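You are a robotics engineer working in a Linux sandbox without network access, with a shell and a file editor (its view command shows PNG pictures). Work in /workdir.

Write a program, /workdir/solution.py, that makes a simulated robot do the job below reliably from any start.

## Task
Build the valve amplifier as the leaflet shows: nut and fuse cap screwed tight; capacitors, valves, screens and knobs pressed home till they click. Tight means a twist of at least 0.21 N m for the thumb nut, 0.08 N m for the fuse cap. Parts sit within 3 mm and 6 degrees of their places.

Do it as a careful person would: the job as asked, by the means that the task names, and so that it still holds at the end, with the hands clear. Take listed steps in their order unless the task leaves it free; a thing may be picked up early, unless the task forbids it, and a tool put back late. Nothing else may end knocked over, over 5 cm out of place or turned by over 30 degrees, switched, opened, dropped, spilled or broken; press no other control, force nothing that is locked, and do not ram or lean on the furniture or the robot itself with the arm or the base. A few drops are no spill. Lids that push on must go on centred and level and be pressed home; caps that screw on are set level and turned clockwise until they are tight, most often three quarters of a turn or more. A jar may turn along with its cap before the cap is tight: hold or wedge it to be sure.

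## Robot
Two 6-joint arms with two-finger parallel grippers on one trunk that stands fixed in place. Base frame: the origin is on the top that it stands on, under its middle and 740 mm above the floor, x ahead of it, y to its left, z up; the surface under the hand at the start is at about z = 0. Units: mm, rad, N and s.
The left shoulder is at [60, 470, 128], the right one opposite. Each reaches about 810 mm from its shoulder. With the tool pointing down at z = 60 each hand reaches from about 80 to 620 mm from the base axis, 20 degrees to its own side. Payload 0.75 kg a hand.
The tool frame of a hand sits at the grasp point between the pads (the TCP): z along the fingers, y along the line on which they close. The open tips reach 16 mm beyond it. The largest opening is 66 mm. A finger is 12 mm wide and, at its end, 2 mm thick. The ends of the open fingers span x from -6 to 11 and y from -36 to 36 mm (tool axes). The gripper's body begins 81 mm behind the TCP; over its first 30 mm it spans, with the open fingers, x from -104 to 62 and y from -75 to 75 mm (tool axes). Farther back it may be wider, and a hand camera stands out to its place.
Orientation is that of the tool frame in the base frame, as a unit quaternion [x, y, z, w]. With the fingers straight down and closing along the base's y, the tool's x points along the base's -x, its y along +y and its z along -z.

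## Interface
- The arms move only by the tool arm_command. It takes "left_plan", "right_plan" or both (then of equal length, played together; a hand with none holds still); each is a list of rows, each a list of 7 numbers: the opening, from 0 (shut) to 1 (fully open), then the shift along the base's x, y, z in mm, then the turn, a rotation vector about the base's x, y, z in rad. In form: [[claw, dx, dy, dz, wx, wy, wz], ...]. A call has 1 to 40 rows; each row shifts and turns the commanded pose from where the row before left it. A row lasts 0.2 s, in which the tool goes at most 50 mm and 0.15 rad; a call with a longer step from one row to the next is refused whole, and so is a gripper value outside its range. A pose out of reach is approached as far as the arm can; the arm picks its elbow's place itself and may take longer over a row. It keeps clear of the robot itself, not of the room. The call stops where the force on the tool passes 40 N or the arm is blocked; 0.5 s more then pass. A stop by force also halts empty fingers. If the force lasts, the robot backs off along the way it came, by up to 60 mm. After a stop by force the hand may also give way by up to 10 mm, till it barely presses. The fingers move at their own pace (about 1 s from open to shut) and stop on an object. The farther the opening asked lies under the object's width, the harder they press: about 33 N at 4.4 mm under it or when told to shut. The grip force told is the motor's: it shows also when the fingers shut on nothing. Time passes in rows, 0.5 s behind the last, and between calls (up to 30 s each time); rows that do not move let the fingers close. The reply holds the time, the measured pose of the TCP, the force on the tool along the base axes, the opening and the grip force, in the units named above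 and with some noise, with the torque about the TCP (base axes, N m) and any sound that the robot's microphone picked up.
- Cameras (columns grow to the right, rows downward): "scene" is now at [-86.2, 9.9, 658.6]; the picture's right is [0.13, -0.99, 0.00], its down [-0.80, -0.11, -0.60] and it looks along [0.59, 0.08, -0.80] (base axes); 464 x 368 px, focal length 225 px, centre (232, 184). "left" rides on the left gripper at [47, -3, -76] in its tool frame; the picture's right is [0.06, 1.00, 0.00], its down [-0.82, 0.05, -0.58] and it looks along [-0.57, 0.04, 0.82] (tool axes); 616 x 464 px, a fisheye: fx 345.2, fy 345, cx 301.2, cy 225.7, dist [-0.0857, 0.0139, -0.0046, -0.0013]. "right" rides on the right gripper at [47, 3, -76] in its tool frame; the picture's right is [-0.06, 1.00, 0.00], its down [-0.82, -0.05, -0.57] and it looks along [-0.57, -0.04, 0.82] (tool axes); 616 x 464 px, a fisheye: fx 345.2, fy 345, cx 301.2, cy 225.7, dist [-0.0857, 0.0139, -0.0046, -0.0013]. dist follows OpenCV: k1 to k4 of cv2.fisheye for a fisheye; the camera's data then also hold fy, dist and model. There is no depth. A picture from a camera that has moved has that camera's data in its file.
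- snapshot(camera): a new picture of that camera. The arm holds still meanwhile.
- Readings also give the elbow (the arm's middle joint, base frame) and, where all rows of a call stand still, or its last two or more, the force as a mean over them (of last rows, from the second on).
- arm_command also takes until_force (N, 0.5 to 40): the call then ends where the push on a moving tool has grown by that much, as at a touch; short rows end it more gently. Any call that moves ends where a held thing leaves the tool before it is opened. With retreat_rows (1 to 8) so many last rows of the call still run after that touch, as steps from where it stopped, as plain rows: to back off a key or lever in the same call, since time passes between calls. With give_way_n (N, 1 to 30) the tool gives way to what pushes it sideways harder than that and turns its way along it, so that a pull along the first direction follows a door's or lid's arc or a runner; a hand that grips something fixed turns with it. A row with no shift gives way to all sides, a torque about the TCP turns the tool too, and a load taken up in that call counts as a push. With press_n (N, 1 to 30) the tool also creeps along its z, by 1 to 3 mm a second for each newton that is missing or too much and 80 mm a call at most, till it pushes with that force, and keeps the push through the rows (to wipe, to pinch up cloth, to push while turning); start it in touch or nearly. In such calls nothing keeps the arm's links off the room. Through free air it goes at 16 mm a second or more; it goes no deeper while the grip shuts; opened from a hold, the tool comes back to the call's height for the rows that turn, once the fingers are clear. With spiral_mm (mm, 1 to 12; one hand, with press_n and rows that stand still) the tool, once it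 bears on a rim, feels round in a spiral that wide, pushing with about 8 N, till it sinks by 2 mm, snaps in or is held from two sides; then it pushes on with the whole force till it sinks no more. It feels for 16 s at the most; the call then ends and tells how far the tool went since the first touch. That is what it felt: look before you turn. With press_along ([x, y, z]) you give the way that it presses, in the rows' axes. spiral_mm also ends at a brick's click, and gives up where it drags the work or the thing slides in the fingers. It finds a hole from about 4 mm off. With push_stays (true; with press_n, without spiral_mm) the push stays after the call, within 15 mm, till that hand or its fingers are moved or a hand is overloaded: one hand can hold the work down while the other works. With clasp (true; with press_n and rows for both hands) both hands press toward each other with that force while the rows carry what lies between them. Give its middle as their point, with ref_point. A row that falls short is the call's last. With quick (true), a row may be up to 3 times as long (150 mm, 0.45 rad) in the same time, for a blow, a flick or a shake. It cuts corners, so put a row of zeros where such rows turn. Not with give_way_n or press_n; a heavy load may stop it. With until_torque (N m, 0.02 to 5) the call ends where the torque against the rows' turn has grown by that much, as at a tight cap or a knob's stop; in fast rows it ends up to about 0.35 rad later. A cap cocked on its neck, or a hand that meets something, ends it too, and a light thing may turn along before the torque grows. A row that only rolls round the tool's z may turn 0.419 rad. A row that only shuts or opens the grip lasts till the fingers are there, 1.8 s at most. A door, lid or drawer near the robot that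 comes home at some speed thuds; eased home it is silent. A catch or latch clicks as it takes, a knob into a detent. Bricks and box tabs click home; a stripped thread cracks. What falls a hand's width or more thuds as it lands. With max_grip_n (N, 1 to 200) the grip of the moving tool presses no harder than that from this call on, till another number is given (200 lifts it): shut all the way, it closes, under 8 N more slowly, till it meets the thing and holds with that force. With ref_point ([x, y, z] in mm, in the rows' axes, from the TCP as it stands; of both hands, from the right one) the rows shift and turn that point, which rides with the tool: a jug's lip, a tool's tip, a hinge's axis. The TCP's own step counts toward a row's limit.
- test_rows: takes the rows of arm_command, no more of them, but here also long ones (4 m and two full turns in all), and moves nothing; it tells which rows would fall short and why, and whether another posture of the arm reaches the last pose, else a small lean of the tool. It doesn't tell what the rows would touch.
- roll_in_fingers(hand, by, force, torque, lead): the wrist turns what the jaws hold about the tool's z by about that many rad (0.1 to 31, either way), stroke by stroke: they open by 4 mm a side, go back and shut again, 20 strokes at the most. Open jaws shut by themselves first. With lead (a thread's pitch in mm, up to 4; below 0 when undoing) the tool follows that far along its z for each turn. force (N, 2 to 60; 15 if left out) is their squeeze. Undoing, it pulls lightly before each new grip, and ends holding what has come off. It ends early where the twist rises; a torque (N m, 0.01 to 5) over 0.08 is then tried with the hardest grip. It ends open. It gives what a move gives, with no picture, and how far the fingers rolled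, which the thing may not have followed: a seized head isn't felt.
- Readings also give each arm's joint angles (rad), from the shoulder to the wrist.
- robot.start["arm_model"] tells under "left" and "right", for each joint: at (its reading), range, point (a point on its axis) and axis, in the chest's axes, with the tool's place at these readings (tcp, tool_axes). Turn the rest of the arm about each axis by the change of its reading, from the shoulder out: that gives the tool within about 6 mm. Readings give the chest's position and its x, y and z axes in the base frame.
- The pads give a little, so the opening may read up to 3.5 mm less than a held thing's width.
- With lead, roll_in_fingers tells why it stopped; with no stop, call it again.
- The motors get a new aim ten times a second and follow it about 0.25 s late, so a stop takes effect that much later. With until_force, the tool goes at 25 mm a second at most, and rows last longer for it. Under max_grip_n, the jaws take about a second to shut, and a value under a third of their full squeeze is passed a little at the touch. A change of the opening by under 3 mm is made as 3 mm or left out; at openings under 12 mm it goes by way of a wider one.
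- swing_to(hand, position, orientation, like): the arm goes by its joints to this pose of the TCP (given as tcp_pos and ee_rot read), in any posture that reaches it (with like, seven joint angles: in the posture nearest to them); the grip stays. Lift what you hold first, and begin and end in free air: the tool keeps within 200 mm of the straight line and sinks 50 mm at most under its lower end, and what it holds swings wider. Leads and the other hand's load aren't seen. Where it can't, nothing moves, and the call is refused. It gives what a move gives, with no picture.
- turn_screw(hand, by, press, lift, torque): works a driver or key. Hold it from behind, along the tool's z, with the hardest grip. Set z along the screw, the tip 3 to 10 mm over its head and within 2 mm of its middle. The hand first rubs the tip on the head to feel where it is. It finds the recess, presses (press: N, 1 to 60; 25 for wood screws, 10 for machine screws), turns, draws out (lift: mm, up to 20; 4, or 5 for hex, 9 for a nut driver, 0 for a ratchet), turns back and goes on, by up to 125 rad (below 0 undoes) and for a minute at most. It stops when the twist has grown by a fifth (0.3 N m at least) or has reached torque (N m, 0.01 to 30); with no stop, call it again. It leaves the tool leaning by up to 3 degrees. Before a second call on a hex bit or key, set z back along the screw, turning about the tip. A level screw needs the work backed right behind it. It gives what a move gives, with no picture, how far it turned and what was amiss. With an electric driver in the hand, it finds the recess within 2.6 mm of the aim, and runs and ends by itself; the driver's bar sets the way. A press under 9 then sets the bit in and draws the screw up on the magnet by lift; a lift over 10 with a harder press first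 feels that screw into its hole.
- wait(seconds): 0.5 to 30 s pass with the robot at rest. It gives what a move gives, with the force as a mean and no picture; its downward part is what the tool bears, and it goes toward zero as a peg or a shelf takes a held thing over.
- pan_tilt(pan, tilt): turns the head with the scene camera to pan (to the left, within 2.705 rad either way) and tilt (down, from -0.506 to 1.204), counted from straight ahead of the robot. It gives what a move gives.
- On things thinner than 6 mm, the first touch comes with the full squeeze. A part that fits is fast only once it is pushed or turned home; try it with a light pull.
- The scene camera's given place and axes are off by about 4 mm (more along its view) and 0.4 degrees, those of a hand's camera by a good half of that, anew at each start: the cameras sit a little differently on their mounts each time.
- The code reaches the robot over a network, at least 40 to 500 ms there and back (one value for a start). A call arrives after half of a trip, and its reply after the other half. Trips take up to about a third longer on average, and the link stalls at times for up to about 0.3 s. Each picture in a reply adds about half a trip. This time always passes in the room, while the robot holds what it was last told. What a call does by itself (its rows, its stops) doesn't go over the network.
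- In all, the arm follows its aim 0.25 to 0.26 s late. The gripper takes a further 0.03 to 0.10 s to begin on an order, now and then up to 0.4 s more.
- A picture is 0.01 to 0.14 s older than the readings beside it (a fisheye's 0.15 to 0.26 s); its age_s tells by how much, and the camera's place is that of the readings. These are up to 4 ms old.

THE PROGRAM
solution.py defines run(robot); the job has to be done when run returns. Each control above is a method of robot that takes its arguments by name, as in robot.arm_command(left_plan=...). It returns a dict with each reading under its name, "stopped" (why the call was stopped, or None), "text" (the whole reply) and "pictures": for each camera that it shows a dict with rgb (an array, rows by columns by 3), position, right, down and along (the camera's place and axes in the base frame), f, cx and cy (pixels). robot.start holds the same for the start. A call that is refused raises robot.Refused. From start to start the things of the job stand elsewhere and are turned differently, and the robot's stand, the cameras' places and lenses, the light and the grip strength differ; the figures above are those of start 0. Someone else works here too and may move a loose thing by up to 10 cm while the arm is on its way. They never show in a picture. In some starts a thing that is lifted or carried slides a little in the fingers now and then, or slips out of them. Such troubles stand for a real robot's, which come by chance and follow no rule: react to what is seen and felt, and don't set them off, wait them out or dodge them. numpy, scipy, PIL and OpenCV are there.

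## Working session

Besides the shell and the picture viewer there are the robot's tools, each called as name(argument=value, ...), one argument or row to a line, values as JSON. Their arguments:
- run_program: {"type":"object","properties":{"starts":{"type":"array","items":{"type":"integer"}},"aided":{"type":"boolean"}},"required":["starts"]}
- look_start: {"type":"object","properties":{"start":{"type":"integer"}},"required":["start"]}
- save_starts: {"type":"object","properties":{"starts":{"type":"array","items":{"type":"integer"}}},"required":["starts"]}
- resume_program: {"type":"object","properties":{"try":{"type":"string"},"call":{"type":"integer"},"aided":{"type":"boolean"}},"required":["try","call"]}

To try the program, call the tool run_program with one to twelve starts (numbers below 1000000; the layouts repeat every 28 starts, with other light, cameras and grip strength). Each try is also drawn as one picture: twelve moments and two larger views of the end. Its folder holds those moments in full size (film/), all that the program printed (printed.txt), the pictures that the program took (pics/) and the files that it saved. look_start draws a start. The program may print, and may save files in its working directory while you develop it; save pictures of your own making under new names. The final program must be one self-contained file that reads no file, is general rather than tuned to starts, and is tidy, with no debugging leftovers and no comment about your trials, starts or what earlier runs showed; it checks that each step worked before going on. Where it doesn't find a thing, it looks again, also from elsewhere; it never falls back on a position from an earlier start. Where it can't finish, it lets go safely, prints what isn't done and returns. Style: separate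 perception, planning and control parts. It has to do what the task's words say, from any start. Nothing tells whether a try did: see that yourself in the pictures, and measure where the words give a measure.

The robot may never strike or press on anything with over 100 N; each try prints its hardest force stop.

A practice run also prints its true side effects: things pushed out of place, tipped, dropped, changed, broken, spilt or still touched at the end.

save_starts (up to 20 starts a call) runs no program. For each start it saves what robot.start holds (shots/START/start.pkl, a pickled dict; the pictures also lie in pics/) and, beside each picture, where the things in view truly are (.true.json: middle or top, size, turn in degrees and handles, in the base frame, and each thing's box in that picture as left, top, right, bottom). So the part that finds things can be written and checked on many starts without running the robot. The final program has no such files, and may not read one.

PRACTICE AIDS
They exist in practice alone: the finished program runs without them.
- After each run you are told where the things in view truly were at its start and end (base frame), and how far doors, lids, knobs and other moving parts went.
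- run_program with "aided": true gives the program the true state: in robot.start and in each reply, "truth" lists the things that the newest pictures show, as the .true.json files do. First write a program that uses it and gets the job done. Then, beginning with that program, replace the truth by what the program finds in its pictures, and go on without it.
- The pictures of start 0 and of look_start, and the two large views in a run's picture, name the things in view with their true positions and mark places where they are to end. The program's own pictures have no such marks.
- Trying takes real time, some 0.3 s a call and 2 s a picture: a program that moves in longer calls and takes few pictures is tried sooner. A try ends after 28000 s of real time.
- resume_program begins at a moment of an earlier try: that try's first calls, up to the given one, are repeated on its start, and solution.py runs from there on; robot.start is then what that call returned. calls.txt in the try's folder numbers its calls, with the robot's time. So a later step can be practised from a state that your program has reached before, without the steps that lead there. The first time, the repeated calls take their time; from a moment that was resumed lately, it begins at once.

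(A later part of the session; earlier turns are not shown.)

```bash
cd /workdir/dev; cp -r src src_027pre; cat src/00_head.py src/05_kit.py src/06_parts.py src/10_geometry.py
```

```text
"""Builds the valve amplifier as its leaflet shows."""
import math
from contextlib import suppress
from dataclasses import dataclass
from functools import cached_property, lru_cache
from itertools import cycle, islice

import cv2
import numpy as np
from scipy.spatial.transform import Rotation


# =====================================================================================================
# The kit and the robot (mm). The chassis frame has x from V1 to V6, y towards the back, z up from the table.
# =====================================================================================================

DECK = 40.0
DECK_HALF = (160.0, 100.0)
RIM_TOP = 49.0
BOLT, BOLT_TOP, PAD_RADIUS = (-108.0, 60.0), 92.0, 30.5
FUSE_HOLDER, HOLDER_TOP = (117.8, 61.8), 58.0
VALVE_RINGS = {"V1": (-134.0, -6.0, 12.0, 14.9), "V2": (-80.0, -6.0, 9.4, 12.0), "V3": (-28.0, -6.0, 9.4, 12.0),
               "V4": (24.0, -6.0, 9.4, 12.0), "V5": (79.0, -6.0, 13.9, 16.9), "V6": (135.0, -6.0, 13.9, 16.9)}
CLIP_RINGS = {"C1": (-20.0, 62.0, 16.5), "C2": (45.0, 62.0, 16.5)}
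DIALS, DIAL_RADIUS, SHAFT_TOP = {"GAIN": (-70.0, -66.0), "TONE": (0.0, -66.0), "LEVEL": (70.0, -66.0)}, 17.0, 52.0
LEAFLET_SIZE, LEAFLET_LEAN = (420.0, 300.0), math.radians(30)

SIDES = ("left", "right")
ROBOT_POSTS = [(0, 0, 59, 52), (0, 0, 45, 105), (-8, 0, 28, 700), (60, 470, 105, 25), (60, -470, 105, 25),
               (60, 470, 98, 215), (60, -470, 98, 215)]    # x, y, radius, top
MAX_GAP = 66.0
TIP, TIP_EDGES, PAD = 16.0, np.array([-6.0, 11.0]), np.array([3.0, 0.0, 9.5])
CAMERA_MOUNTS = {"left": ((-28.10, -26.45, 83.60), (47.0, -2.8, -75.75)),
                 "right": ((-26.88, -28.53, 90.17), (47.0, 2.8, -75.75))}

(PLAIN, WARM, WOOD, BLUE, GREEN, GREENISH, RED, REDDISH, ORANGE, YELLOW, BRASS, BAND, GREY, DARK, SHADE, LIT, SMOKY, SILVER,
 MIRROR, METAL, GLASS) = range(21)
STANDING, LYING, UPSIDE_DOWN = "standing", "lying", "upside down"


@dataclass(frozen=True)
class Kind:
    """A kind of part: a body of revolution that is built of cylinders (from, to, radius, look), foot first.

    Its sharp edges are the outlines of its walls (from, to, radius), of its rims (height, radius) and of a valve's dome.
    """

    name: str
    height: float
    radius: float
    key: int
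    usually: str
    pieces: tuple
    walls: tuple = ()
    rims: tuple = ()
    upright: tuple = ()

    def guise(self, standing):
        """The look that it is first spotted by, and its pieces; a standing valve shows mainly its silvered dome."""
        return (SILVER, self.upright) if standing and self.upright else (self.key, self.pieces)


def valve(name, height, radius, colour, base, plate):
    dome = height - 0.5 * radius
    return Kind(name, height, radius, colour, LYING,
                ((0, 16, base, colour), (2, 5, base + 0.05, BAND if colour == SMOKY else PLAIN), (16, height - 9, plate, SMOKY),
                 (height - 9, height - 3, plate, PLAIN), (18, height - 2, radius, GLASS)),
                ((0, 16, base), (14 + 0.7 * radius, height - radius, radius), (height - 9.5, height - 6, 0.8 * radius)),
                ((-0.5, 0.97 * base), (14 + 0.7 * radius, radius), (height - 9, 0.85 * radius)),
                ((0, 5, base, PLAIN), (5, 16, base, {GREEN: GREENISH, RED: REDDISH, SMOKY: SHADE}[colour]), (16, dome - 4, radius, PLAIN),
                 (dome - 1, dome + 1, 0.83 * radius, SILVER)))


def knob(name, colour):
    return Kind(name, 19.5, 11.6, colour, STANDING, ((0, 14.5, 11.6, SHADE), (14.5, 19.5, 11.5, colour), (19, 19.6, 2.5, LIT)),
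                ((0, 19.5, 11.5),), ((1.5, 11.4), (13.9, 11.5), (19.7, 10.4)))


TRANSFORMER = Kind("ring transformer", 30, 29, ORANGE, STANDING,
                   ((0, 30, 28.4, ORANGE), (10, 20, 29, PLAIN), (-0.1, 30.1, 3.1, SHADE)),
                   ((4, 26, 28.4), (0, 30, 20)), ((29.5, 3.4), (11.2, 29), (19.5, 28.5), (28.5, 27.5)))
DISC = Kind("clamp disc", 11, 24, GREY, STANDING, ((0, 3, 24, METAL), (3, 11, 10.8, METAL), (-0.1, 11.1, 3.1, SHADE)),
            ((0, 3, 24), (3, 11, 10.6)), ((2.5, 23.9), (11, 10.6), (10.6, 3.4)))
NUT = Kind("thumb nut", 14, 14, YELLOW, STANDING, ((0, 14, 13.8, BRASS), (-0.1, 14.1, 2.8, SHADE)),
           ((0, 14, 13.8),), ((3.8, 13.5), (14.7, 13.3), (14.7, 3.2)))
FUSE = Kind("fuse", 32, 3.2, GREY, STANDING, ((0, 32, 3.15, METAL), (6, 26, 3.2, GREY)),
            ((7, 32, 3.1),), ((7, 3.0), (26, 3.15), (32.5, 3.15)))
FUSE_CAP = Kind("fuse cap", 27, 11, SMOKY, STANDING, ((0, 27, 11, DARK), (26, 27.1, 7.3, GREY)),
                ((0, 27, 11),), ((1.5, 11), (27, 10.3), (27, 7.1)))
CAPACITOR = Kind("capacitor", 46, 15, BLUE, LYING, ((0, 45.6, 15, BLUE), (45, 46, 12, METAL)),
                 ((0, 46, 15),), ((0.5, 15), (46, 14), (46.3, 11.7)))
SCREEN = Kind("valve screen", 52, 14.5, GREY, LYING, ((0, 52, 14.5, METAL), (-0.1, 1, 12.5, DARK), (51, 52.1, 4.5, DARK)),
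              ((0, 52, 14.5),), ((1, 14.5), (0, 12.5), (52, 14.5), (52, 5.4)))
GREEN_VALVE = valve("green valve", 46, 10, GREEN, 9.0, 6.0)
RED_VALVE = valve("red valve", 62, 13, RED, 11.4, 7.5)
BLACK_VALVE = valve("black valve", 80, 15.5, SMOKY, 13.4, 9.5)
RED_KNOB, BLUE_KNOB, YELLOW_KNOB = knob("red knob", RED), knob("blue knob", BLUE), knob("yellow knob", YELLOW)
FUSE_STAND = Kind("fuse stand", 36, 15, GREY, STANDING,
                  ((0, 14.9, 15, PLAIN), (14, 15, 14, MIRROR), (15, 35.5, 3.2, PLAIN), (35.5, 36, 3.15, GREY)),
                  ((0, 15, 15), (15, 36, 3.15)), ((0, 15), (15, 15), (30, 3.15), (36, 3.15)))
STAND_TOP, FUSE_IN_STAND = 15.0, 4.0
EMPTY_STAND = Kind("empty fuse stand", STAND_TOP, 15, PLAIN, STANDING, ())
TUBES, EITHER_WAY_UP = (CAPACITOR, SCREEN), (TRANSFORMER, NUT, FUSE)
KIT = {TRANSFORMER: 1, DISC: 1, NUT: 1, FUSE_STAND: 1, FUSE_CAP: 1, CAPACITOR: 2, GREEN_VALVE: 3, SCREEN: 3,
       RED_VALVE: 1, BLACK_VALVE: 2, RED_KNOB: 1, BLUE_KNOB: 1, YELLOW_KNOB: 1}


SLIDE, PRESS, SCREW = "slide", "press", "screw"
LEAD_IN, PITCH = 4.5, 1.0


@dataclass(frozen=True)
class Seat:
    """A step of the leaflet: a part's place on the chassis, and the heights of its foot on the way there.

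    Above `clear` it is free to move sideways, at `entry` it meets the narrow fit, and at `home` it is to stay.
    It is surely in once it is `sunk` mm below the entry. What is screwed on is tight at `torque`, and is tried with
    each of the `trials` (N m).
    """

    name: str
    kind: Kind
    at: tuple
    clear: float
    entry: float
    home: float
    way: str
    sunk: float = 4.2
    torque: float = 0.0
    trials: tuple = ()

    def frame(self, chassis, height):
        return shifted(chassis, chassis[:3, :3] @ [*self.at[:2], height])


STEPS = (
    Seat("transformer", TRANSFORMER, BOLT, BOLT_TOP, BOLT_TOP, DECK, SLIDE, 5.5),
    Seat("clamp disc", DISC, BOLT, BOLT_TOP, BOLT_TOP, DECK + 30, SLIDE, 5.5),
    Seat("thumb nut", NUT, BOLT, BOLT_TOP, BOLT_TOP, DECK + 41, SCREW, 2.8, 0.21, (0.15, 0.22, 0.27, 0.33)),
    Seat("fuse", FUSE, FUSE_HOLDER, HOLDER_TOP, HOLDER_TOP, DECK, SLIDE, 5.5),
    Seat("fuse cap", FUSE_CAP, FUSE_HOLDER, DECK + 32, HOLDER_TOP, DECK + 10, SCREW, 1.1, 0.08, (0.1, 0.16)),
    *(Seat(name, CAPACITOR, CLIP_RINGS[name], RIM_TOP, RIM_TOP, DECK, PRESS) for name in ("C1", "C2")),
    *(Seat(name, GREEN_VALVE, VALVE_RINGS[name], RIM_TOP, RIM_TOP, DECK, PRESS) for name in ("V2", "V3", "V4")),
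    *(Seat("screen " + name, SCREEN, VALVE_RINGS[name], DECK + 46, RIM_TOP, DECK, PRESS) for name in ("V2", "V3", "V4")),
    Seat("V1", RED_VALVE, VALVE_RINGS["V1"], RIM_TOP, RIM_TOP, DECK, PRESS),
    *(Seat(name, BLACK_VALVE, VALVE_RINGS[name], RIM_TOP, RIM_TOP, DECK, PRESS) for name in ("V5", "V6")),
    *(Seat(name, kind, DIALS[name], SHAFT_TOP, SHAFT_TOP, DECK + 1, PRESS)
      for name, kind in (("GAIN", RED_KNOB), ("TONE", BLUE_KNOB), ("LEVEL", YELLOW_KNOB))))


@dataclass(eq=False)
class Part:
    """A part's pose, with how well it fits the pictures, how much of it they show and how sure its way round is.

    One that stands loose in a seat knows that seat.
    """

    kind: Kind
    foot: np.ndarray
    axis: np.ndarray
    fit: float = 0.0
    view: float = 0.0
    way_round: float = 0.0
    seat: Seat = None

    @classmethod
    def at(cls, kind, frame):
        return cls(kind, frame[:3, 3], frame[:3, 2])

    @property
    def middle(self):
        return self.foot + self.axis * self.kind.height / 2

    @property
    def state(self):
        return STANDING if self.axis[2] > 0.7 else UPSIDE_DOWN if self.axis[2] < -0.7 else LYING

    @property
    def heading(self):
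        return math.atan2(self.axis[1], self.axis[0])

    @property
    def level(self):
        """The height of what it rests on."""
        return self.middle[2] - (self.kind.radius if self.state == LYING else self.kind.height / 2)

    @property
    def top(self):
        return 2 * self.middle[2] - self.level

    @property
    def core(self):
        """Points along its axis that lie a radius or more from its ends."""
        return self.middle + np.linspace(-1, 1, 5)[:, None] * self.axis * max(self.kind.height / 2 - self.kind.radius, 0)

    @property
    def frame(self):
        """A frame at its foot with z along its axis; if it lies, x points straight down."""
        first, second = square_to(self.axis)
        return pose(np.column_stack([second, -first, self.axis]), self.foot)

    def reversed(self):
        return Part(self.kind, self.foot + self.axis * self.kind.height, -self.axis, self.fit, self.view, -self.way_round)

    def cylinders(self):
        """Rows of middle, axis, radius and half height."""
        kind = self.kind
        pieces = kind.pieces if kind in (DISC, FUSE_STAND) else [(0, kind.height, kind.radius, PLAIN)]
        return [(*(self.foot + self.axis * (low + high) / 2), *self.axis, radius, (high - low) / 2) for low, high, radius, _ in pieces]


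# =====================================================================================================
# Geometry
# =====================================================================================================

UP = np.array([0.0, 0.0, 1.0])


def unit(v):
    return v / np.maximum(np.linalg.norm(v, axis=-1, keepdims=True), 1e-12)


def heading(angle):
    return np.array([math.cos(angle), math.sin(angle), 0.0])


def rotation(vector):
    return cv2.Rodrigues(np.asarray(vector, float))[0]


def rotation_vector(matrix):
    return Rotation.from_matrix(matrix).as_rotvec()


def turn_between(a, b):
    """The rotation vector that takes the unit vector a to the unit vector b."""
    axis = np.cross(a, b)
    return unit(axis) * math.atan2(np.linalg.norm(axis), a @ b)


def pose(rot=None, place=(0, 0, 0)):
    result = np.eye(4)
    if rot is not None:
        result[:3, :3] = rot
    result[:3, 3] = place
    return result


def inverse(frame):
    return pose(frame[:3, :3].T, -frame[:3, :3].T @ frame[:3, 3])


def carry(frame, points):
    return np.asarray(points, float) @ frame[:3, :3].T + frame[:3, 3]


def nudged(frame, step):
    """The frame shifted by step[:3] and turned about its own origin by step[3:], both in the outer axes."""
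    return pose(rotation(step[3:]) @ frame[:3, :3], frame[:3, 3] + step[:3])


def shifted(frames, shift):
    result = frames.copy()
    result[..., :3, 3] += shift
    return result


def step_between(start, end):
    return np.r_[end[:3, 3] - start[:3, 3], rotation_vector(end[:3, :3] @ start[:3, :3].T)]


def square_to(axis):
    """Two unit vectors at right angles to the axis and to each other."""
    first = unit(np.cross(axis, [1.0, 0, 0] if abs(axis[2]) > 0.7 else UP))
    return first, np.cross(axis, first)


def hand_turn(azimuth, lean=0.0):
    """Tool axes with the fingers down, the camera's side towards the azimuth, the tips leant that way."""
    side = heading(azimuth)
    x = side * math.cos(lean) + UP * math.sin(lean)
    z = side * math.sin(lean) - UP * math.cos(lean)
    return np.column_stack([x, np.cross(z, x), z])


class Kinematics:
    """An arm of ideal build: its six joint angles and its tool pose."""

    UPPER_ARM = (59.55, 300.0)
    FOREARM = 300.0
    HAND = 199.7
    LOW = np.array([-3.05, -1.81, 0.035, -3.05, -1.83, -3.05])
    HIGH = np.array([3.05, 1.22, 3.10, 3.05, 2.199, 3.05])
    FLANGE = np.array([[0, 0, 1.0], [0, 1, 0], [-1, 0, 0]])

    def __init__(self, side):
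        self.sign = 1 if side == "left" else -1
        self.shoulder = np.array([60.0, 470.0 * self.sign, 128.0])

    def chain(self, q):
        """The tool pose, with a point on each joint's axis and the axes."""
        s = self.sign
        axes = np.array([[0, 0, -s], [0, 1, 0], [0, 1, 0], [-s, 0, 0], [0, 1, 0], [-s, 0, 0]], float)
        links = ([0, 0, 0], [self.UPPER_ARM[0], 0, self.UPPER_ARM[1]], [self.FOREARM, 0, 0],
                 [0, 0, 0], [0, 0, 0], [self.HAND, 0, 0])
        rot, place, points = np.eye(3), self.shoulder, np.zeros((6, 3))
        for i, angle in enumerate(q - np.array([0, 0, math.pi / 2, 0, 0, 0])):
            turn = rotation(axes[i] * angle)
            points[i], axes[i] = place, rot @ axes[i]
            rot = rot @ turn
            place = place + rot @ links[i]
        return pose(rot @ self.FLANGE, place), points, axes

    def forward(self, q):
        return self.chain(q)[0]

    def refine(self, q, place):
        """Sharpens coarse joint readings by the finer reading of the tool's place."""
        tool, points, axes = self.chain(q)
        slopes = np.cross(axes, tool[:3, 3] - points)
        return q + slopes @ np.linalg.solve(slopes.T @ slopes + 150 ** 2 * np.eye(3), place - tool[:3, 3])

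    def wrist(self, tools):
        return tools[..., :3, 3] - self.HAND * tools[..., :3, 2] - self.shoulder

    def solve(self, tools):
        """The joint angles for tool poses, elbow up and wrist unflipped; NaN where they are too far."""
        x, y, z = np.moveaxis(self.wrist(tools), -1, 0)
        upper, span = math.hypot(*self.UPPER_ARM), np.sqrt(x * x + y * y + z * z)
        span = np.where((100 < span) & (span < upper + self.FOREARM), span, np.nan)
        bend, azimuth = math.atan2(*self.UPPER_ARM), np.arctan2(y, x)
        q2 = np.arctan2(np.hypot(x, y), z) - np.arccos((upper ** 2 + span ** 2 - self.FOREARM ** 2) / (2 * upper * span)) - bend
        q3 = math.pi - np.arccos((upper ** 2 + self.FOREARM ** 2 - span ** 2) / (2 * upper * self.FOREARM)) + bend
        c, s, level, rise = np.cos(azimuth), np.sin(azimuth), np.sin(q2 + q3), np.cos(q2 + q3)
        forearm = np.array([[c * level, s * level, rise], [-s, c, 0 * c], [-c * rise, -s * rise, level]])
        m = np.moveaxis(forearm, (0, 1), (-2, -1)) @ tools[..., :3, :3] @ self.FLANGE.T
        roll, spin = np.arctan2(m[..., 1, 0], -m[..., 2, 0]), np.arctan2(m[..., 0, 1], m[..., 0, 2])
        pitch = np.arccos(np.clip(m[..., 0, 0], -1, 1))
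        return np.stack([-self.sign * azimuth, q2, q3, -self.sign * roll, pitch, -self.sign * spin], -1)

    def ease(self, tools):
        """How many rad the poses leave to spare from the limits, a straight wrist or elbow and the mast; below 0: too few."""
        q, out = self.solve(tools), np.linalg.norm(self.wrist(tools)[..., :2], axis=-1)
        spare = np.minimum(q - self.LOW - [0.17, 0.17, 0.46, 0.17, 2.18, 0.17], self.HIGH - q - [0.17, 0.1, 0.1, 0.17, 0.12, 0.17])
        from_mast = np.maximum(1.56 - q[..., 0], (410 - out) / 200)
        return np.nan_to_num(np.min([spare.min(-1), out / 110 - 1, from_mast], 0), nan=-1.0)

    def weight_torques(self, tool, points, axes):
        """What the links' weight asks of each joint, in N m."""
        masses = ((0.3 * points[1] + 0.7 * points[2], 0.79, 2), (0.6 * points[2] + 0.4 * points[4], 0.74, 3),
                  (0.55 * points[4] + 0.45 * tool[:3, 3], 0.75, 6))
        torques = np.zeros(6)
        for place, mass, joints in masses:
            arm = (place - points[:joints]) * 9.81e-3 * mass
            torques[:joints] += axes[:joints, 1] * arm[:, 0] - axes[:joints, 0] * arm[:, 1]
        return torques
```

```bash
cd /workdir/dev; cat src/20_pictures.py src/22_chassis.py src/24_table.py
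```

```text
# =====================================================================================================
# Perception: pictures
# =====================================================================================================

FINGER_EDGES = np.array([[[9.0, 3.4, 13.5], [16.0, 17.6, -21.0]],       # front; y counts from the gripping face
                         [[7.0, -0.1, 15.7], [0.5, -0.1, 15.8]],        # tip
                         [[-2.5, 0.2, 12.3], [-22.0, 5.35, -45.0]]])    # back
FINGER_OUTLINE = np.array([[8.6, -0.1, 15.7], [-1.3, -0.1, 15.8], [-12.8, 2.9, -18.0], [-24.3, 5.9, -51.7],
                           [-30.0, 3.0, -80.0], [10.0, 45.0, -80.0], [30.0, 36.0, -51.0], [29.5, 20.0, -49.5],
                           [16.0, 17.6, -21.0], [8.6, 2.5, 15.7]])


class Picture:
    """A camera's picture, with the camera's pose in the base frame as well as it is known."""

    def __init__(self, data, balance=1.0):
        self.rgb, self.balance = np.ascontiguousarray(data["rgb"], np.uint8), np.float32(balance)
        u, _, v = np.linalg.svd(np.column_stack([data["right"], data["down"], data["along"]]))
        self.place = pose(u @ v, data["position"])
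        self.taken = None
        self.focal = np.array([data["f"], data.get("fy", data["f"])], float)
        self.centre = np.array([data["cx"], data["cy"]], float)
        self.lens = np.array(data["dist"], float) if data.get("model") == "fisheye" else None
        self.blocked = np.zeros(self.rgb.shape[:2], np.uint8)
        if self.lens is not None:
            self.blocked[:] = 1
            cv2.circle(self.blocked, tuple(self.centre.astype(int)), int(0.885 * self.focal[0]), 0, -1)

    @property
    def eye(self):
        return self.place[:3, 3]

    @property
    @lru_cache(maxsize=1)
    def smooth(self):
        return cv2.GaussianBlur(self.rgb.astype(np.float32) * self.balance, (0, 0), 0.8) + 8

    @cached_property
    def margin(self):
        """The blocked pixels, with those near them and near the border."""
        return cv2.dilate(self.blocked, np.ones((41, 41)), borderType=cv2.BORDER_CONSTANT, borderValue=1)

    def bent(self, angle):
        a, k = angle * angle, self.lens
        return angle * (1 + a * (k[0] + a * (k[1] + a * (k[2] + a * k[3]))))

    def pixels(self, local):
        """Where points given in the camera's axes show."""
        if self.lens is None:
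            return local[..., :2] / np.maximum(local[..., 2:], 1e-3) * self.focal + self.centre
        off = np.hypot(local[..., 0], local[..., 1]) + 1e-9
        angle = np.arctan2(off, local[..., 2])
        radius = self.bent(np.minimum(angle, 1.2)) + np.maximum(angle - 1.2, 0)
        return local[..., :2] * (radius / off)[..., None] * self.focal + self.centre

    def project(self, points, place=None):
        place = self.place if place is None else place
        return self.pixels((points - place[:3, 3]) @ place[:3, :3])

    def rays(self, pixels):
        flat = (np.asarray(pixels, float) - self.centre) / self.focal
        if self.lens is None:
            return unit(np.concatenate([flat, np.ones_like(flat[..., :1])], -1)) @ self.place[:3, :3].T
        radius = np.linalg.norm(flat, axis=-1, keepdims=True) + 1e-12
        angles = np.linspace(0, 1.25, 500)
        angle = np.interp(radius, self.bent(angles), angles)
        return np.concatenate([flat * np.sin(angle) / radius, np.cos(angle)], -1) @ self.place[:3, :3].T

    def on_level(self, pixels, height):
        """The points at that height which the pixels show."""
        rays = self.rays(pixels)
        return self.eye + rays * (height - self.eye[2]) / np.minimum(rays[..., 2:], -0.02)

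    def sees(self, points, blocked=None):
        return sample(self.blocked if blocked is None else blocked, self.project(points), 1) == 0

    def block_fingers(self, tool, gap):
        for side in (-1, 1):
            ring = (FINGER_OUTLINE + [0, gap / 2, 0]) * [1, side, 1]
            dense = np.concatenate([np.linspace(a, b, 6) for a, b in zip(ring, np.roll(ring, -1, 0))])
            outline = np.round(self.project(carry(tool, dense))).astype(np.int32)
            cv2.fillPoly(self.blocked, [outline], 1)
            cv2.polylines(self.blocked, [outline], True, 1, 5)

    def behind(self, cylinders):
        """The blocked pixels, with those that these cylinders cover."""
        blocked = self.blocked.copy()
        angles = np.arange(12)[:, None] * math.pi / 6
        for *middle, ax, ay, az, radius, half in cylinders:
            axis = np.array([ax, ay, az])
            first, second = square_to(axis)
            ring = middle + (radius + 1.5) * (np.cos(angles) * first + np.sin(angles) * second)
            corners = self.project(np.r_[ring + axis * half, ring - axis * half])
            cv2.fillConvexPoly(blocked, cv2.convexHull(np.round(corners).astype(np.int32)), 1)
        return blocked


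def sample(image, pixels, outside=0):
    """The image's values at pixel positions of any shape."""
    flat = np.asarray(pixels, np.float32).reshape(-1, 2)
    count = len(flat)
    rows = np.zeros((count // 1024 + 1, 1024, 2), np.float32)
    rows.reshape(-1, 2)[:count] = flat
    kind = cv2.INTER_NEAREST if image.dtype == np.uint8 else cv2.INTER_LINEAR
    values = cv2.remap(image, rows, None, kind, borderValue=(outside,) * 4)
    return values.reshape((-1,) + image.shape[2:])[:count].reshape(pixels.shape[:-1] + image.shape[2:])


def blueness(picture):
    return np.log(picture.smooth[..., 2] / picture.smooth[..., 0])


def white_balance(picture, points):
    """Colour gains that bring the wood, which shows at most of these points, to its usual tone."""
    points = points[picture.sees(points)]
    tint = np.percentile(sample(blueness(picture), picture.project(points)), 35) + 0.67 if len(points) > 10 else 0.0
    return np.exp(tint * np.array([0.55, 0, -0.55]))


class Scan:
    """Short lines across the edges that a model predicts, on which the real edges are looked for."""

    STEP = 0.25

    def __init__(self, pixels, along, towards, reach, blocked):
        across = unit(np.stack([-along[:, 1], along[:, 0]], 1))
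        self.across = across * np.where((across * towards).sum(1) < 0, -1, 1)[:, None]
        self.pixels = pixels
        self.offsets = np.arange(-reach, reach + 0.01, self.STEP)
        self.free = sample(blocked, self.line(0), 1) == 0

    def line(self, shift):
        return self.pixels[:, None] + (self.offsets + shift)[None, :, None] * self.across[:, None]

    def rise(self, image, width=0.75):
        return sample(image, self.line(width)) - sample(image, self.line(-width))

    def ridge(self, image):
        return sample(image, self.line(0)) - (sample(image, self.line(-2)) + sample(image, self.line(2))) / 2

    def peaks(self, response, least):
        """The best place on each line, and whether it is a clear peak in free view."""
        best = np.where(self.free, response, -np.inf).argmax(1)
        rows, inner = np.arange(len(best)), np.clip(best, 1, len(self.offsets) - 2)
        good = (best == inner) & (response[rows, best] > least) & self.free[rows, inner - 1] & self.free[rows, inner + 1]
        return self.pixels + self.offsets[best][:, None] * self.across, good


def robust_fit(misses, start, spread, tolerance, rounds=4):
    """Minimises misses(x), in pixels and with outliers, near x = 0; returns x and the data's information."""
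    x = np.array(start, float)
    for _ in range(rounds):
        miss = misses(x)
        slopes = np.array([(misses(x + d) - miss) / d.sum() for d in np.diag(np.minimum(spread, 1) * 1e-3)])
        weighted = slopes / (1 + (miss / tolerance) ** 2) / tolerance ** 2
        information = weighted @ slopes.T
        x -= np.linalg.solve(information + np.diag(spread ** -2.0), weighted @ miss + x / spread ** 2)
    return x, information


def camera_seat(pictures, mount):
    """Where a hand's camera truly sits, from the outline of the open fingers in several of its pictures."""
    image, picture = sum(p.smooth.max(-1) / np.median(p.smooth.max(-1)) for p in pictures) / len(pictures), pictures[0]
    points, along, outward = [], [], []
    for side in (-1, 1):
        for (a, b), out in zip(FINGER_EDGES, ([1, 0, 0], [0, -1, 0], [0, -1, 0])):
            count = 8 if np.linalg.norm(b - a) < 10 else 16
            points += list((np.linspace(a, b, count) + [0, MAX_GAP / 2, 0]) * [1, side, 1])
            along += [unit(b - a) * [1, side, 1]] * count
            outward += [np.array(out) * [1, side, 1]] * count
    points, along, outward = np.array(points), np.array(along), np.array(outward)
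    shift, spread = np.zeros(6), np.array([2.0] * 3 + [0.002] * 3)
    for reach in (26, 14, 7, 4, 2):
        place = nudged(mount, shift)
        pixels = picture.project(points, place)
        scan = Scan(pixels, picture.project(points + 0.1 * along, place) - pixels,
                    picture.project(points + 0.1 * outward, place) - pixels, reach, np.zeros_like(picture.blocked))
        found, good = scan.peaks(scan.rise(image), 0.03)
        shift, _ = robust_fit(lambda x: ((picture.project(points, nudged(mount, x)) - found) * scan.across).sum(1)[good],
                              shift, spread, max(0.5, reach / 4))
    return nudged(mount, shift) if good.mean() > 0.5 else mount


def climb(score, guesses, spread, rounds=4, count=480):
    """Random search: keeps the best guesses and scatters new ones ever closer around them."""
    random = np.random.default_rng(0)
    for _ in range(rounds):
        best = guesses[np.argsort(-score(guesses))[:3 + count // 50]]
        guesses = np.r_[best, np.resize(best, (count, len(spread))) + random.normal(size=(count, len(spread))) * spread]
        spread = spread * 0.45
    scores = score(guesses)
    return guesses[scores.argmax()], scores.max()


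# =====================================================================================================
# Perception: the chassis, which is also the target that the arms are calibrated on
# =====================================================================================================

class ChassisMarks:
    """The chassis's outline, pad, rings and dial dots as short edge pieces, in the chassis frame."""

    BORDER, RING_EDGE, THIN_RING, DOT = range(4)

    def __init__(self):
        rows = []
        hx, hy = DECK_HALF[0] - 0.6, DECK_HALF[1] - 0.6
        for s in (-1, 1):
            rows += [([x, s * hy, DECK], [0, s, 0], self.BORDER, "edge") for x in np.arange(-156, 157, 6.0)]
            rows += [([s * hx, y, DECK], [s, 0, 0], self.BORDER, "edge") for y in np.arange(-96, 97, 6.0)]
        for n in (heading(a) for a in np.arange(24) * math.pi / 12):
            rows.append((np.r_[BOLT, DECK] + PAD_RADIUS * n, -n, self.BORDER, "BOLT"))
            for name, (x, y, inner, outer) in VALVE_RINGS.items():
                rows.append((np.array([x, y, RIM_TOP]) + inner * n, n, self.RING_EDGE, name))
                rows.append((np.array([x, y, RIM_TOP]) + outer * n, -n, self.RING_EDGE, name))
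            for name, (x, y, radius) in CLIP_RINGS.items():
                rows.append((np.array([x, y, RIM_TOP]) + radius * n, n, self.THIN_RING, name))
        for x, y in DIALS.values():
            for angle in np.radians(np.linspace(-45, 225, 11)):
                place = np.array([x, y, DECK]) + DIAL_RADIUS * heading(angle)
                rows += [(place, n, self.DOT, "dial") for n in ([1, 0, 0], [0, 1, 0])]
        self.points, self.normals = (np.array([row[i] for row in rows], float) for i in (0, 1))
        self.kinds, self.owners = (np.array([row[i] for row in rows]) for i in (2, 3))


MARKS = ChassisMarks()


def chassis_likeness(picture, blur):
    """A function that scores many camera poses (chassis frame) by how well the chassis would fit the picture."""
    free = 1 - picture.blocked.astype(np.float32)
    blue = cv2.GaussianBlur(np.clip(blueness(picture) * 5, -1, 1) * free, (0, 0), blur)
    light = np.log(picture.smooth.mean(-1))
    size = 2 * int(5 * blur) + 3
    spots = np.clip(light - cv2.medianBlur(np.uint8(light * 40), size) / 40, 0, 0.6).astype(np.float32)
    spots *= free * (cv2.blur(blue, (size, size)) > 0.2)
    spots = cv2.GaussianBlur(spots, (0, 0), blur) - cv2.GaussianBlur(spots, (0, 0), 4 * blur)
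    edge, rings = np.flatnonzero(MARKS.owners == "edge")[::3], np.flatnonzero(np.isin(MARKS.kinds, (1, 2)))[::5]
    points = np.r_[MARKS.points[edge] - 5 * MARKS.normals[edge], MARKS.points[edge] + 5 * MARKS.normals[edge],
                   MARKS.points[rings]]

    def score(rots, eyes):
        pixels = picture.pixels((points[None] - eyes[:, None]) @ rots)
        sides = sample(blue, pixels[:, :2 * len(edge)])
        return (sides[:, :len(edge)].sum(1) - sides[:, len(edge):].sum(1)
                + 10 * sample(spots, pixels[:, 2 * len(edge):]).sum(1))
    return score


def find_chassis(picture):
    """The chassis frame from a picture of the whole table, or None."""
    likeness = chassis_likeness(picture, 1.0)

    def score(guesses):
        back = Rotation.from_rotvec(-guesses[:, 2:] * UP).as_matrix()
        eyes = picture.eye - np.c_[guesses[:, :2], np.zeros(len(guesses))]
        return likeness(back @ picture.place[:3, :3], np.einsum("nij,nj->ni", back, eyes))

    grid = np.stack(np.meshgrid(np.arange(60, 620, 4.0), np.arange(-450, 550, 4.0), [DECK], indexing="ij"), -1)[:, :, 0]
    blue = (sample(blueness(picture), picture.project(grid), -1) > 0.12).astype(np.float32)
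    middle = grid[np.unravel_index(cv2.GaussianBlur(blue, (0, 0), 20).argmax(), blue.shape)][:2]
    random = np.random.default_rng(0)
    guesses = np.c_[middle + random.normal(size=(6000, 2)) * 22, random.uniform(0, math.pi, 6000)]
    first, _ = climb(score, guesses, np.array([8, 8, 0.06]))
    results = [climb(score, (first + [0, 0, half])[None], np.array([3, 3, 0.02])) for half in (0, math.pi)]
    (x, y, yaw), value = max(results, key=lambda result: result[1])
    return pose(rotation(UP * yaw), [x, y, 0]) if value > 45 else None


def search_chassis(picture, camera):
    """The camera's pose in the chassis frame from a guess that may be many degrees off."""
    likeness = chassis_likeness(picture, 3.0)

    def score(guesses):
        return likeness(Rotation.from_rotvec(guesses[:, :3]).as_matrix() @ camera[:3, :3],
                        camera[:3, 3] + guesses[:, 3:] * camera[:3, 2])

    spread = np.array([0.08, 0.08, 0.08, 8.0])
    best, _ = climb(score, np.random.default_rng(0).normal(size=(3000, 4)) * spread, 0.4 * spread)
    return nudged(camera, np.r_[best[3] * camera[:3, 2], best[:3]])


def slide_chassis(picture, camera, doubt):
    """The camera's pose in the chassis frame, if the chassis may have slid by about so many mm since the guess."""
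    likeness = chassis_likeness(picture, 3.0)

    def moved(guesses):
        rots = Rotation.from_rotvec(guesses[:, 2:] * UP).as_matrix()
        return rots @ camera[:3, :3], camera[:3, 3] + guesses * [1, 1, 0]

    guesses = np.random.default_rng(0).normal(size=(250 * doubt, 3)) * [doubt, doubt, 0.09]
    best, _ = climb(lambda guesses: likeness(*moved(guesses)), guesses, np.array([1.0, 1.0, 0.006]) * math.sqrt(doubt))
    return pose(*(value[0] for value in moved(best[None])))


def track_chassis(picture, camera, blocked, hidden, spread):
    """Refines the camera's pose in the chassis frame on the chassis's edges.

    Returns the pose, its information matrix and the share of the marks in view that fit it.
    """
    keep = ~np.isin(MARKS.owners, list(hidden))
    points, normals, kinds = MARKS.points[keep], MARKS.normals[keep], MARKS.kinds[keep]
    blue, light = blueness(picture), picture.smooth.mean(-1)
    step, information, fitting, expected = np.zeros(6), np.zeros((6, 6)), 0, 0
    for reach in (8, 5, 3, 2):
        place = nudged(camera, step)
        pixels = picture.project(points, place)
        towards = picture.project(points + 0.1 * normals, place) - pixels
        scan = Scan(pixels, picture.project(points + 0.1 * np.cross(normals, UP), place) - pixels, towards, reach, blocked)
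        facing = (unit(place[:3, 3] - points) * normals).sum(1)
        usable = scan.free.all(1) & (np.linalg.norm(towards, axis=1) > 0.05) & ((kinds != MARKS.RING_EDGE) | (facing > -0.03))
        if usable.sum() < 25:
            return camera, information, 0.0
        level = np.median(sample(light, pixels[usable]))
        response = np.select([kinds[:, None] == MARKS.BORDER, kinds[:, None] == MARKS.RING_EDGE],
                             [-3 * scan.rise(blue, 0.5), scan.rise(light, 0.5) / level], scan.ridge(light) / level)
        found, good = scan.peaks(response, 0.1)
        good &= usable

        def misses(x):
            return ((picture.project(points[good], nudged(camera, x)) - found[good]) * scan.across[good]).sum(1)

        if good.sum() < 20:
            return camera, information, 0.0
        step, information = robust_fit(misses, step, spread, max(0.5, reach / 4), 3)
        fitting, expected = (np.abs(misses(step)) < 0.8).sum(), usable.sum()
    return nudged(camera, step), information, fitting / expected


class Calibration:
    """The arms' joint errors and the chassis's place, fitted to every sighting of the chassis so far."""

    PER_ARM = 22
    SPREAD = np.array([0.06] * 6 + [0.006] * 4 + [0.008] * 6 + [1.0] * 3 + [0.003] * 3)
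    USUAL = np.array([1.0, 0.3, 1.3, 0.0, 1.5, 0.0])
    UNMODELLED = np.array([0.5] * 3 + [0.0022] * 3)

    def __init__(self):
        self.arms = {side: Kinematics(side) for side in SIDES}
        self.mounts = {side: pose(rotation(np.radians(turn)), place) for side, (turn, place) in CAMERA_MOUNTS.items()}
        self.errors = {side: np.zeros(self.PER_ARM) for side in SIDES}
        self.chassis_guesses, self.chassis_places, self.sightings = [], [], []
        self.covariance = None

    @property
    def chassis(self):
        return self.chassis_frame(self.chassis_places[-1])

    @staticmethod
    def chassis_frame(place):
        return pose(rotation(UP * place[2]), [place[0], place[1], 0])

    def new_chassis_place(self, frame):
        place = np.array([frame[0, 3], frame[1, 3], math.atan2(frame[1, 0], frame[0, 0])])
        self.chassis_guesses.append(place)
        self.chassis_places.append(place.copy())

    def error_terms(self, side, q):
        """How each fitted number turns the joints at this posture: zero offsets, sag, scale."""
        torques = self.arms[side].weight_torques(*self.arms[side].chain(q))
        return np.c_[np.eye(6), np.diag(torques)[:, 1:5], np.diag(q - self.USUAL)]

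    def true_joints(self, side, read):
        return read + self.error_terms(side, read) @ self.errors[side][:16]

    def read_joints(self, side, true):
        read = true
        for _ in range(2):
            read = read + true - self.true_joints(side, read)
        return read

    def mount(self, side):
        return nudged(self.mounts[side], self.errors[side][16:] * [0, 0, 0, 1, 1, 1])

    def tool(self, side, read):
        return self.arms[side].forward(self.true_joints(side, read))

    def add(self, side, read, camera, information):
        """Takes in one sighting: the camera's pose in the chassis frame at these joint readings."""
        noise = np.linalg.inv(0.25 * information + 1e-6 * np.eye(6)) + np.diag(self.UNMODELLED ** 2)
        self.sightings.append((side, read, self.error_terms(side, read), camera, np.linalg.inv(noise),
                               len(self.chassis_places) - 1))
        for _ in range(3 if len(self.sightings) < 12 else 1):
            self.refit()

    def camera_slopes(self, side, read, terms):
        """The camera's fitted pose, and how it shifts and turns with each of that arm's numbers."""
        tool, points, axes = self.arms[side].chain(read + terms @ self.errors[side][:16])
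        camera = tool @ nudged(self.mounts[side], self.errors[side][16:])
        joints = np.r_[np.cross(axes, camera[:3, 3] - points).T, axes.T] @ terms
        return camera, np.c_[joints, np.kron(np.eye(2), tool[:3, :3])]

    def worth(self, side, read):
        """How much a sighting at this posture would tell."""
        slopes = self.camera_slopes(side, read, self.error_terms(side, read))[1] / self.UNMODELLED[:, None]
        own = slice(self.PER_ARM * SIDES.index(side), self.PER_ARM * (SIDES.index(side) + 1))
        return np.linalg.slogdet(np.eye(6) + slopes @ self.covariance[own, own] @ slopes.T / 2)[1]

    def refit(self):
        n = self.PER_ARM
        spread = np.r_[self.SPREAD, self.SPREAD, np.tile([8.0, 8.0, 0.03], len(self.chassis_places))]
        normal = np.diag(spread ** -2.0)
        pull = -normal @ np.r_[self.errors["left"], self.errors["right"],
                               (np.array(self.chassis_places) - self.chassis_guesses).ravel()]
        for side, read, terms, seen, weight, epoch in self.sightings:
            slopes, first, column = np.zeros((6, len(spread))), n * SIDES.index(side), 2 * n + 3 * epoch
            camera, slopes[:, first:first + n] = self.camera_slopes(side, read, terms)
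            chassis = self.chassis_frame(self.chassis_places[epoch])
            slopes[0, column] = slopes[1, column + 1] = -1
            slopes[:, column + 2] = -np.r_[np.cross(UP, camera[:3, 3] - chassis[:3, 3]), UP]
            slopes = np.kron(np.eye(2), chassis[:3, :3].T) @ slopes
            miss = step_between(inverse(chassis) @ camera, seen)
            trust = 1.0 if len(self.sightings) < 8 else 1 / (1 + miss @ weight @ miss / 40)
            normal += trust * slopes.T @ weight @ slopes
            pull += trust * slopes.T @ weight @ miss
        self.covariance = np.linalg.inv(normal)
        change = self.covariance @ pull
        for i, side in enumerate(SIDES):
            self.errors[side] += change[n * i:n * i + n]
        for i, place in enumerate(self.chassis_places):
            place += change[2 * n + 3 * i:2 * n + 3 * i + 3]


# =====================================================================================================
# Perception: the leaflet and the wall
# =====================================================================================================

def find_leaflet(picture, chassis):
    """The frame of the leaflet's lower edge (x towards its back), which stands behind the chassis."""
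    width, height = LEAFLET_SIZE
    across, up = np.linspace(-width / 2, width / 2, 30), np.linspace(0, height, 20)
    border = np.array([(y, h, 0, s) for y in across for h, s in ((0, -1), (height, 1))]
                      + [(s * width / 2, h, s, 0) for h in up for s in (-1, 1)])
    flat = np.r_[border[:, :2] - 5 * border[:, 2:], border[:, :2] + 7 * border[:, 2:]]
    points = np.c_[flat[:, 1] * math.sin(LEAFLET_LEAN), flat[:, 0], flat[:, 1] * math.cos(LEAFLET_LEAN)]
    white = np.log(cv2.dilate(picture.smooth.min(-1), np.ones((2, 2))))

    def score(guesses):
        turned = points @ Rotation.from_rotvec(-guesses[:, 2:] * UP).as_matrix()
        sides = sample(white, picture.project(turned + np.c_[guesses[:, :2], np.zeros(len(guesses))][:, None]))
        return np.clip(sides[:, :len(border)] - sides[:, len(border):], -0.3, 0.3).sum(1)

    middle = np.array([530.0, chassis[1, 3], 0.0])
    guesses = middle + np.random.default_rng(0).uniform(-1, 1, (8000, 3)) * [130, 220, 0.2]
    (x, y, yaw), _ = climb(score, guesses, np.array([8, 12, 0.03]))
    return pose(rotation(UP * yaw), [x, y, 0])


def find_wall(picture, leaflet):
    """How far ahead the wall is at which the table ends behind the leaflet."""
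    ahead, aside = np.arange(170, 310, 3.0), np.arange(-560, 560, 6.0)
    points = leaflet[:3, 3] + np.stack(np.meshgrid(ahead, aside[np.abs(aside) > LEAFLET_SIZE[0] / 2], [0], indexing="ij"), -1)[:, :, 0]
    tint = sample(blueness(picture), picture.project(points))
    return points[2:-2][np.clip(tint[4:] - tint[:-4], -0.1, 0.3).sum(1).argmax(), 0, 0]
```

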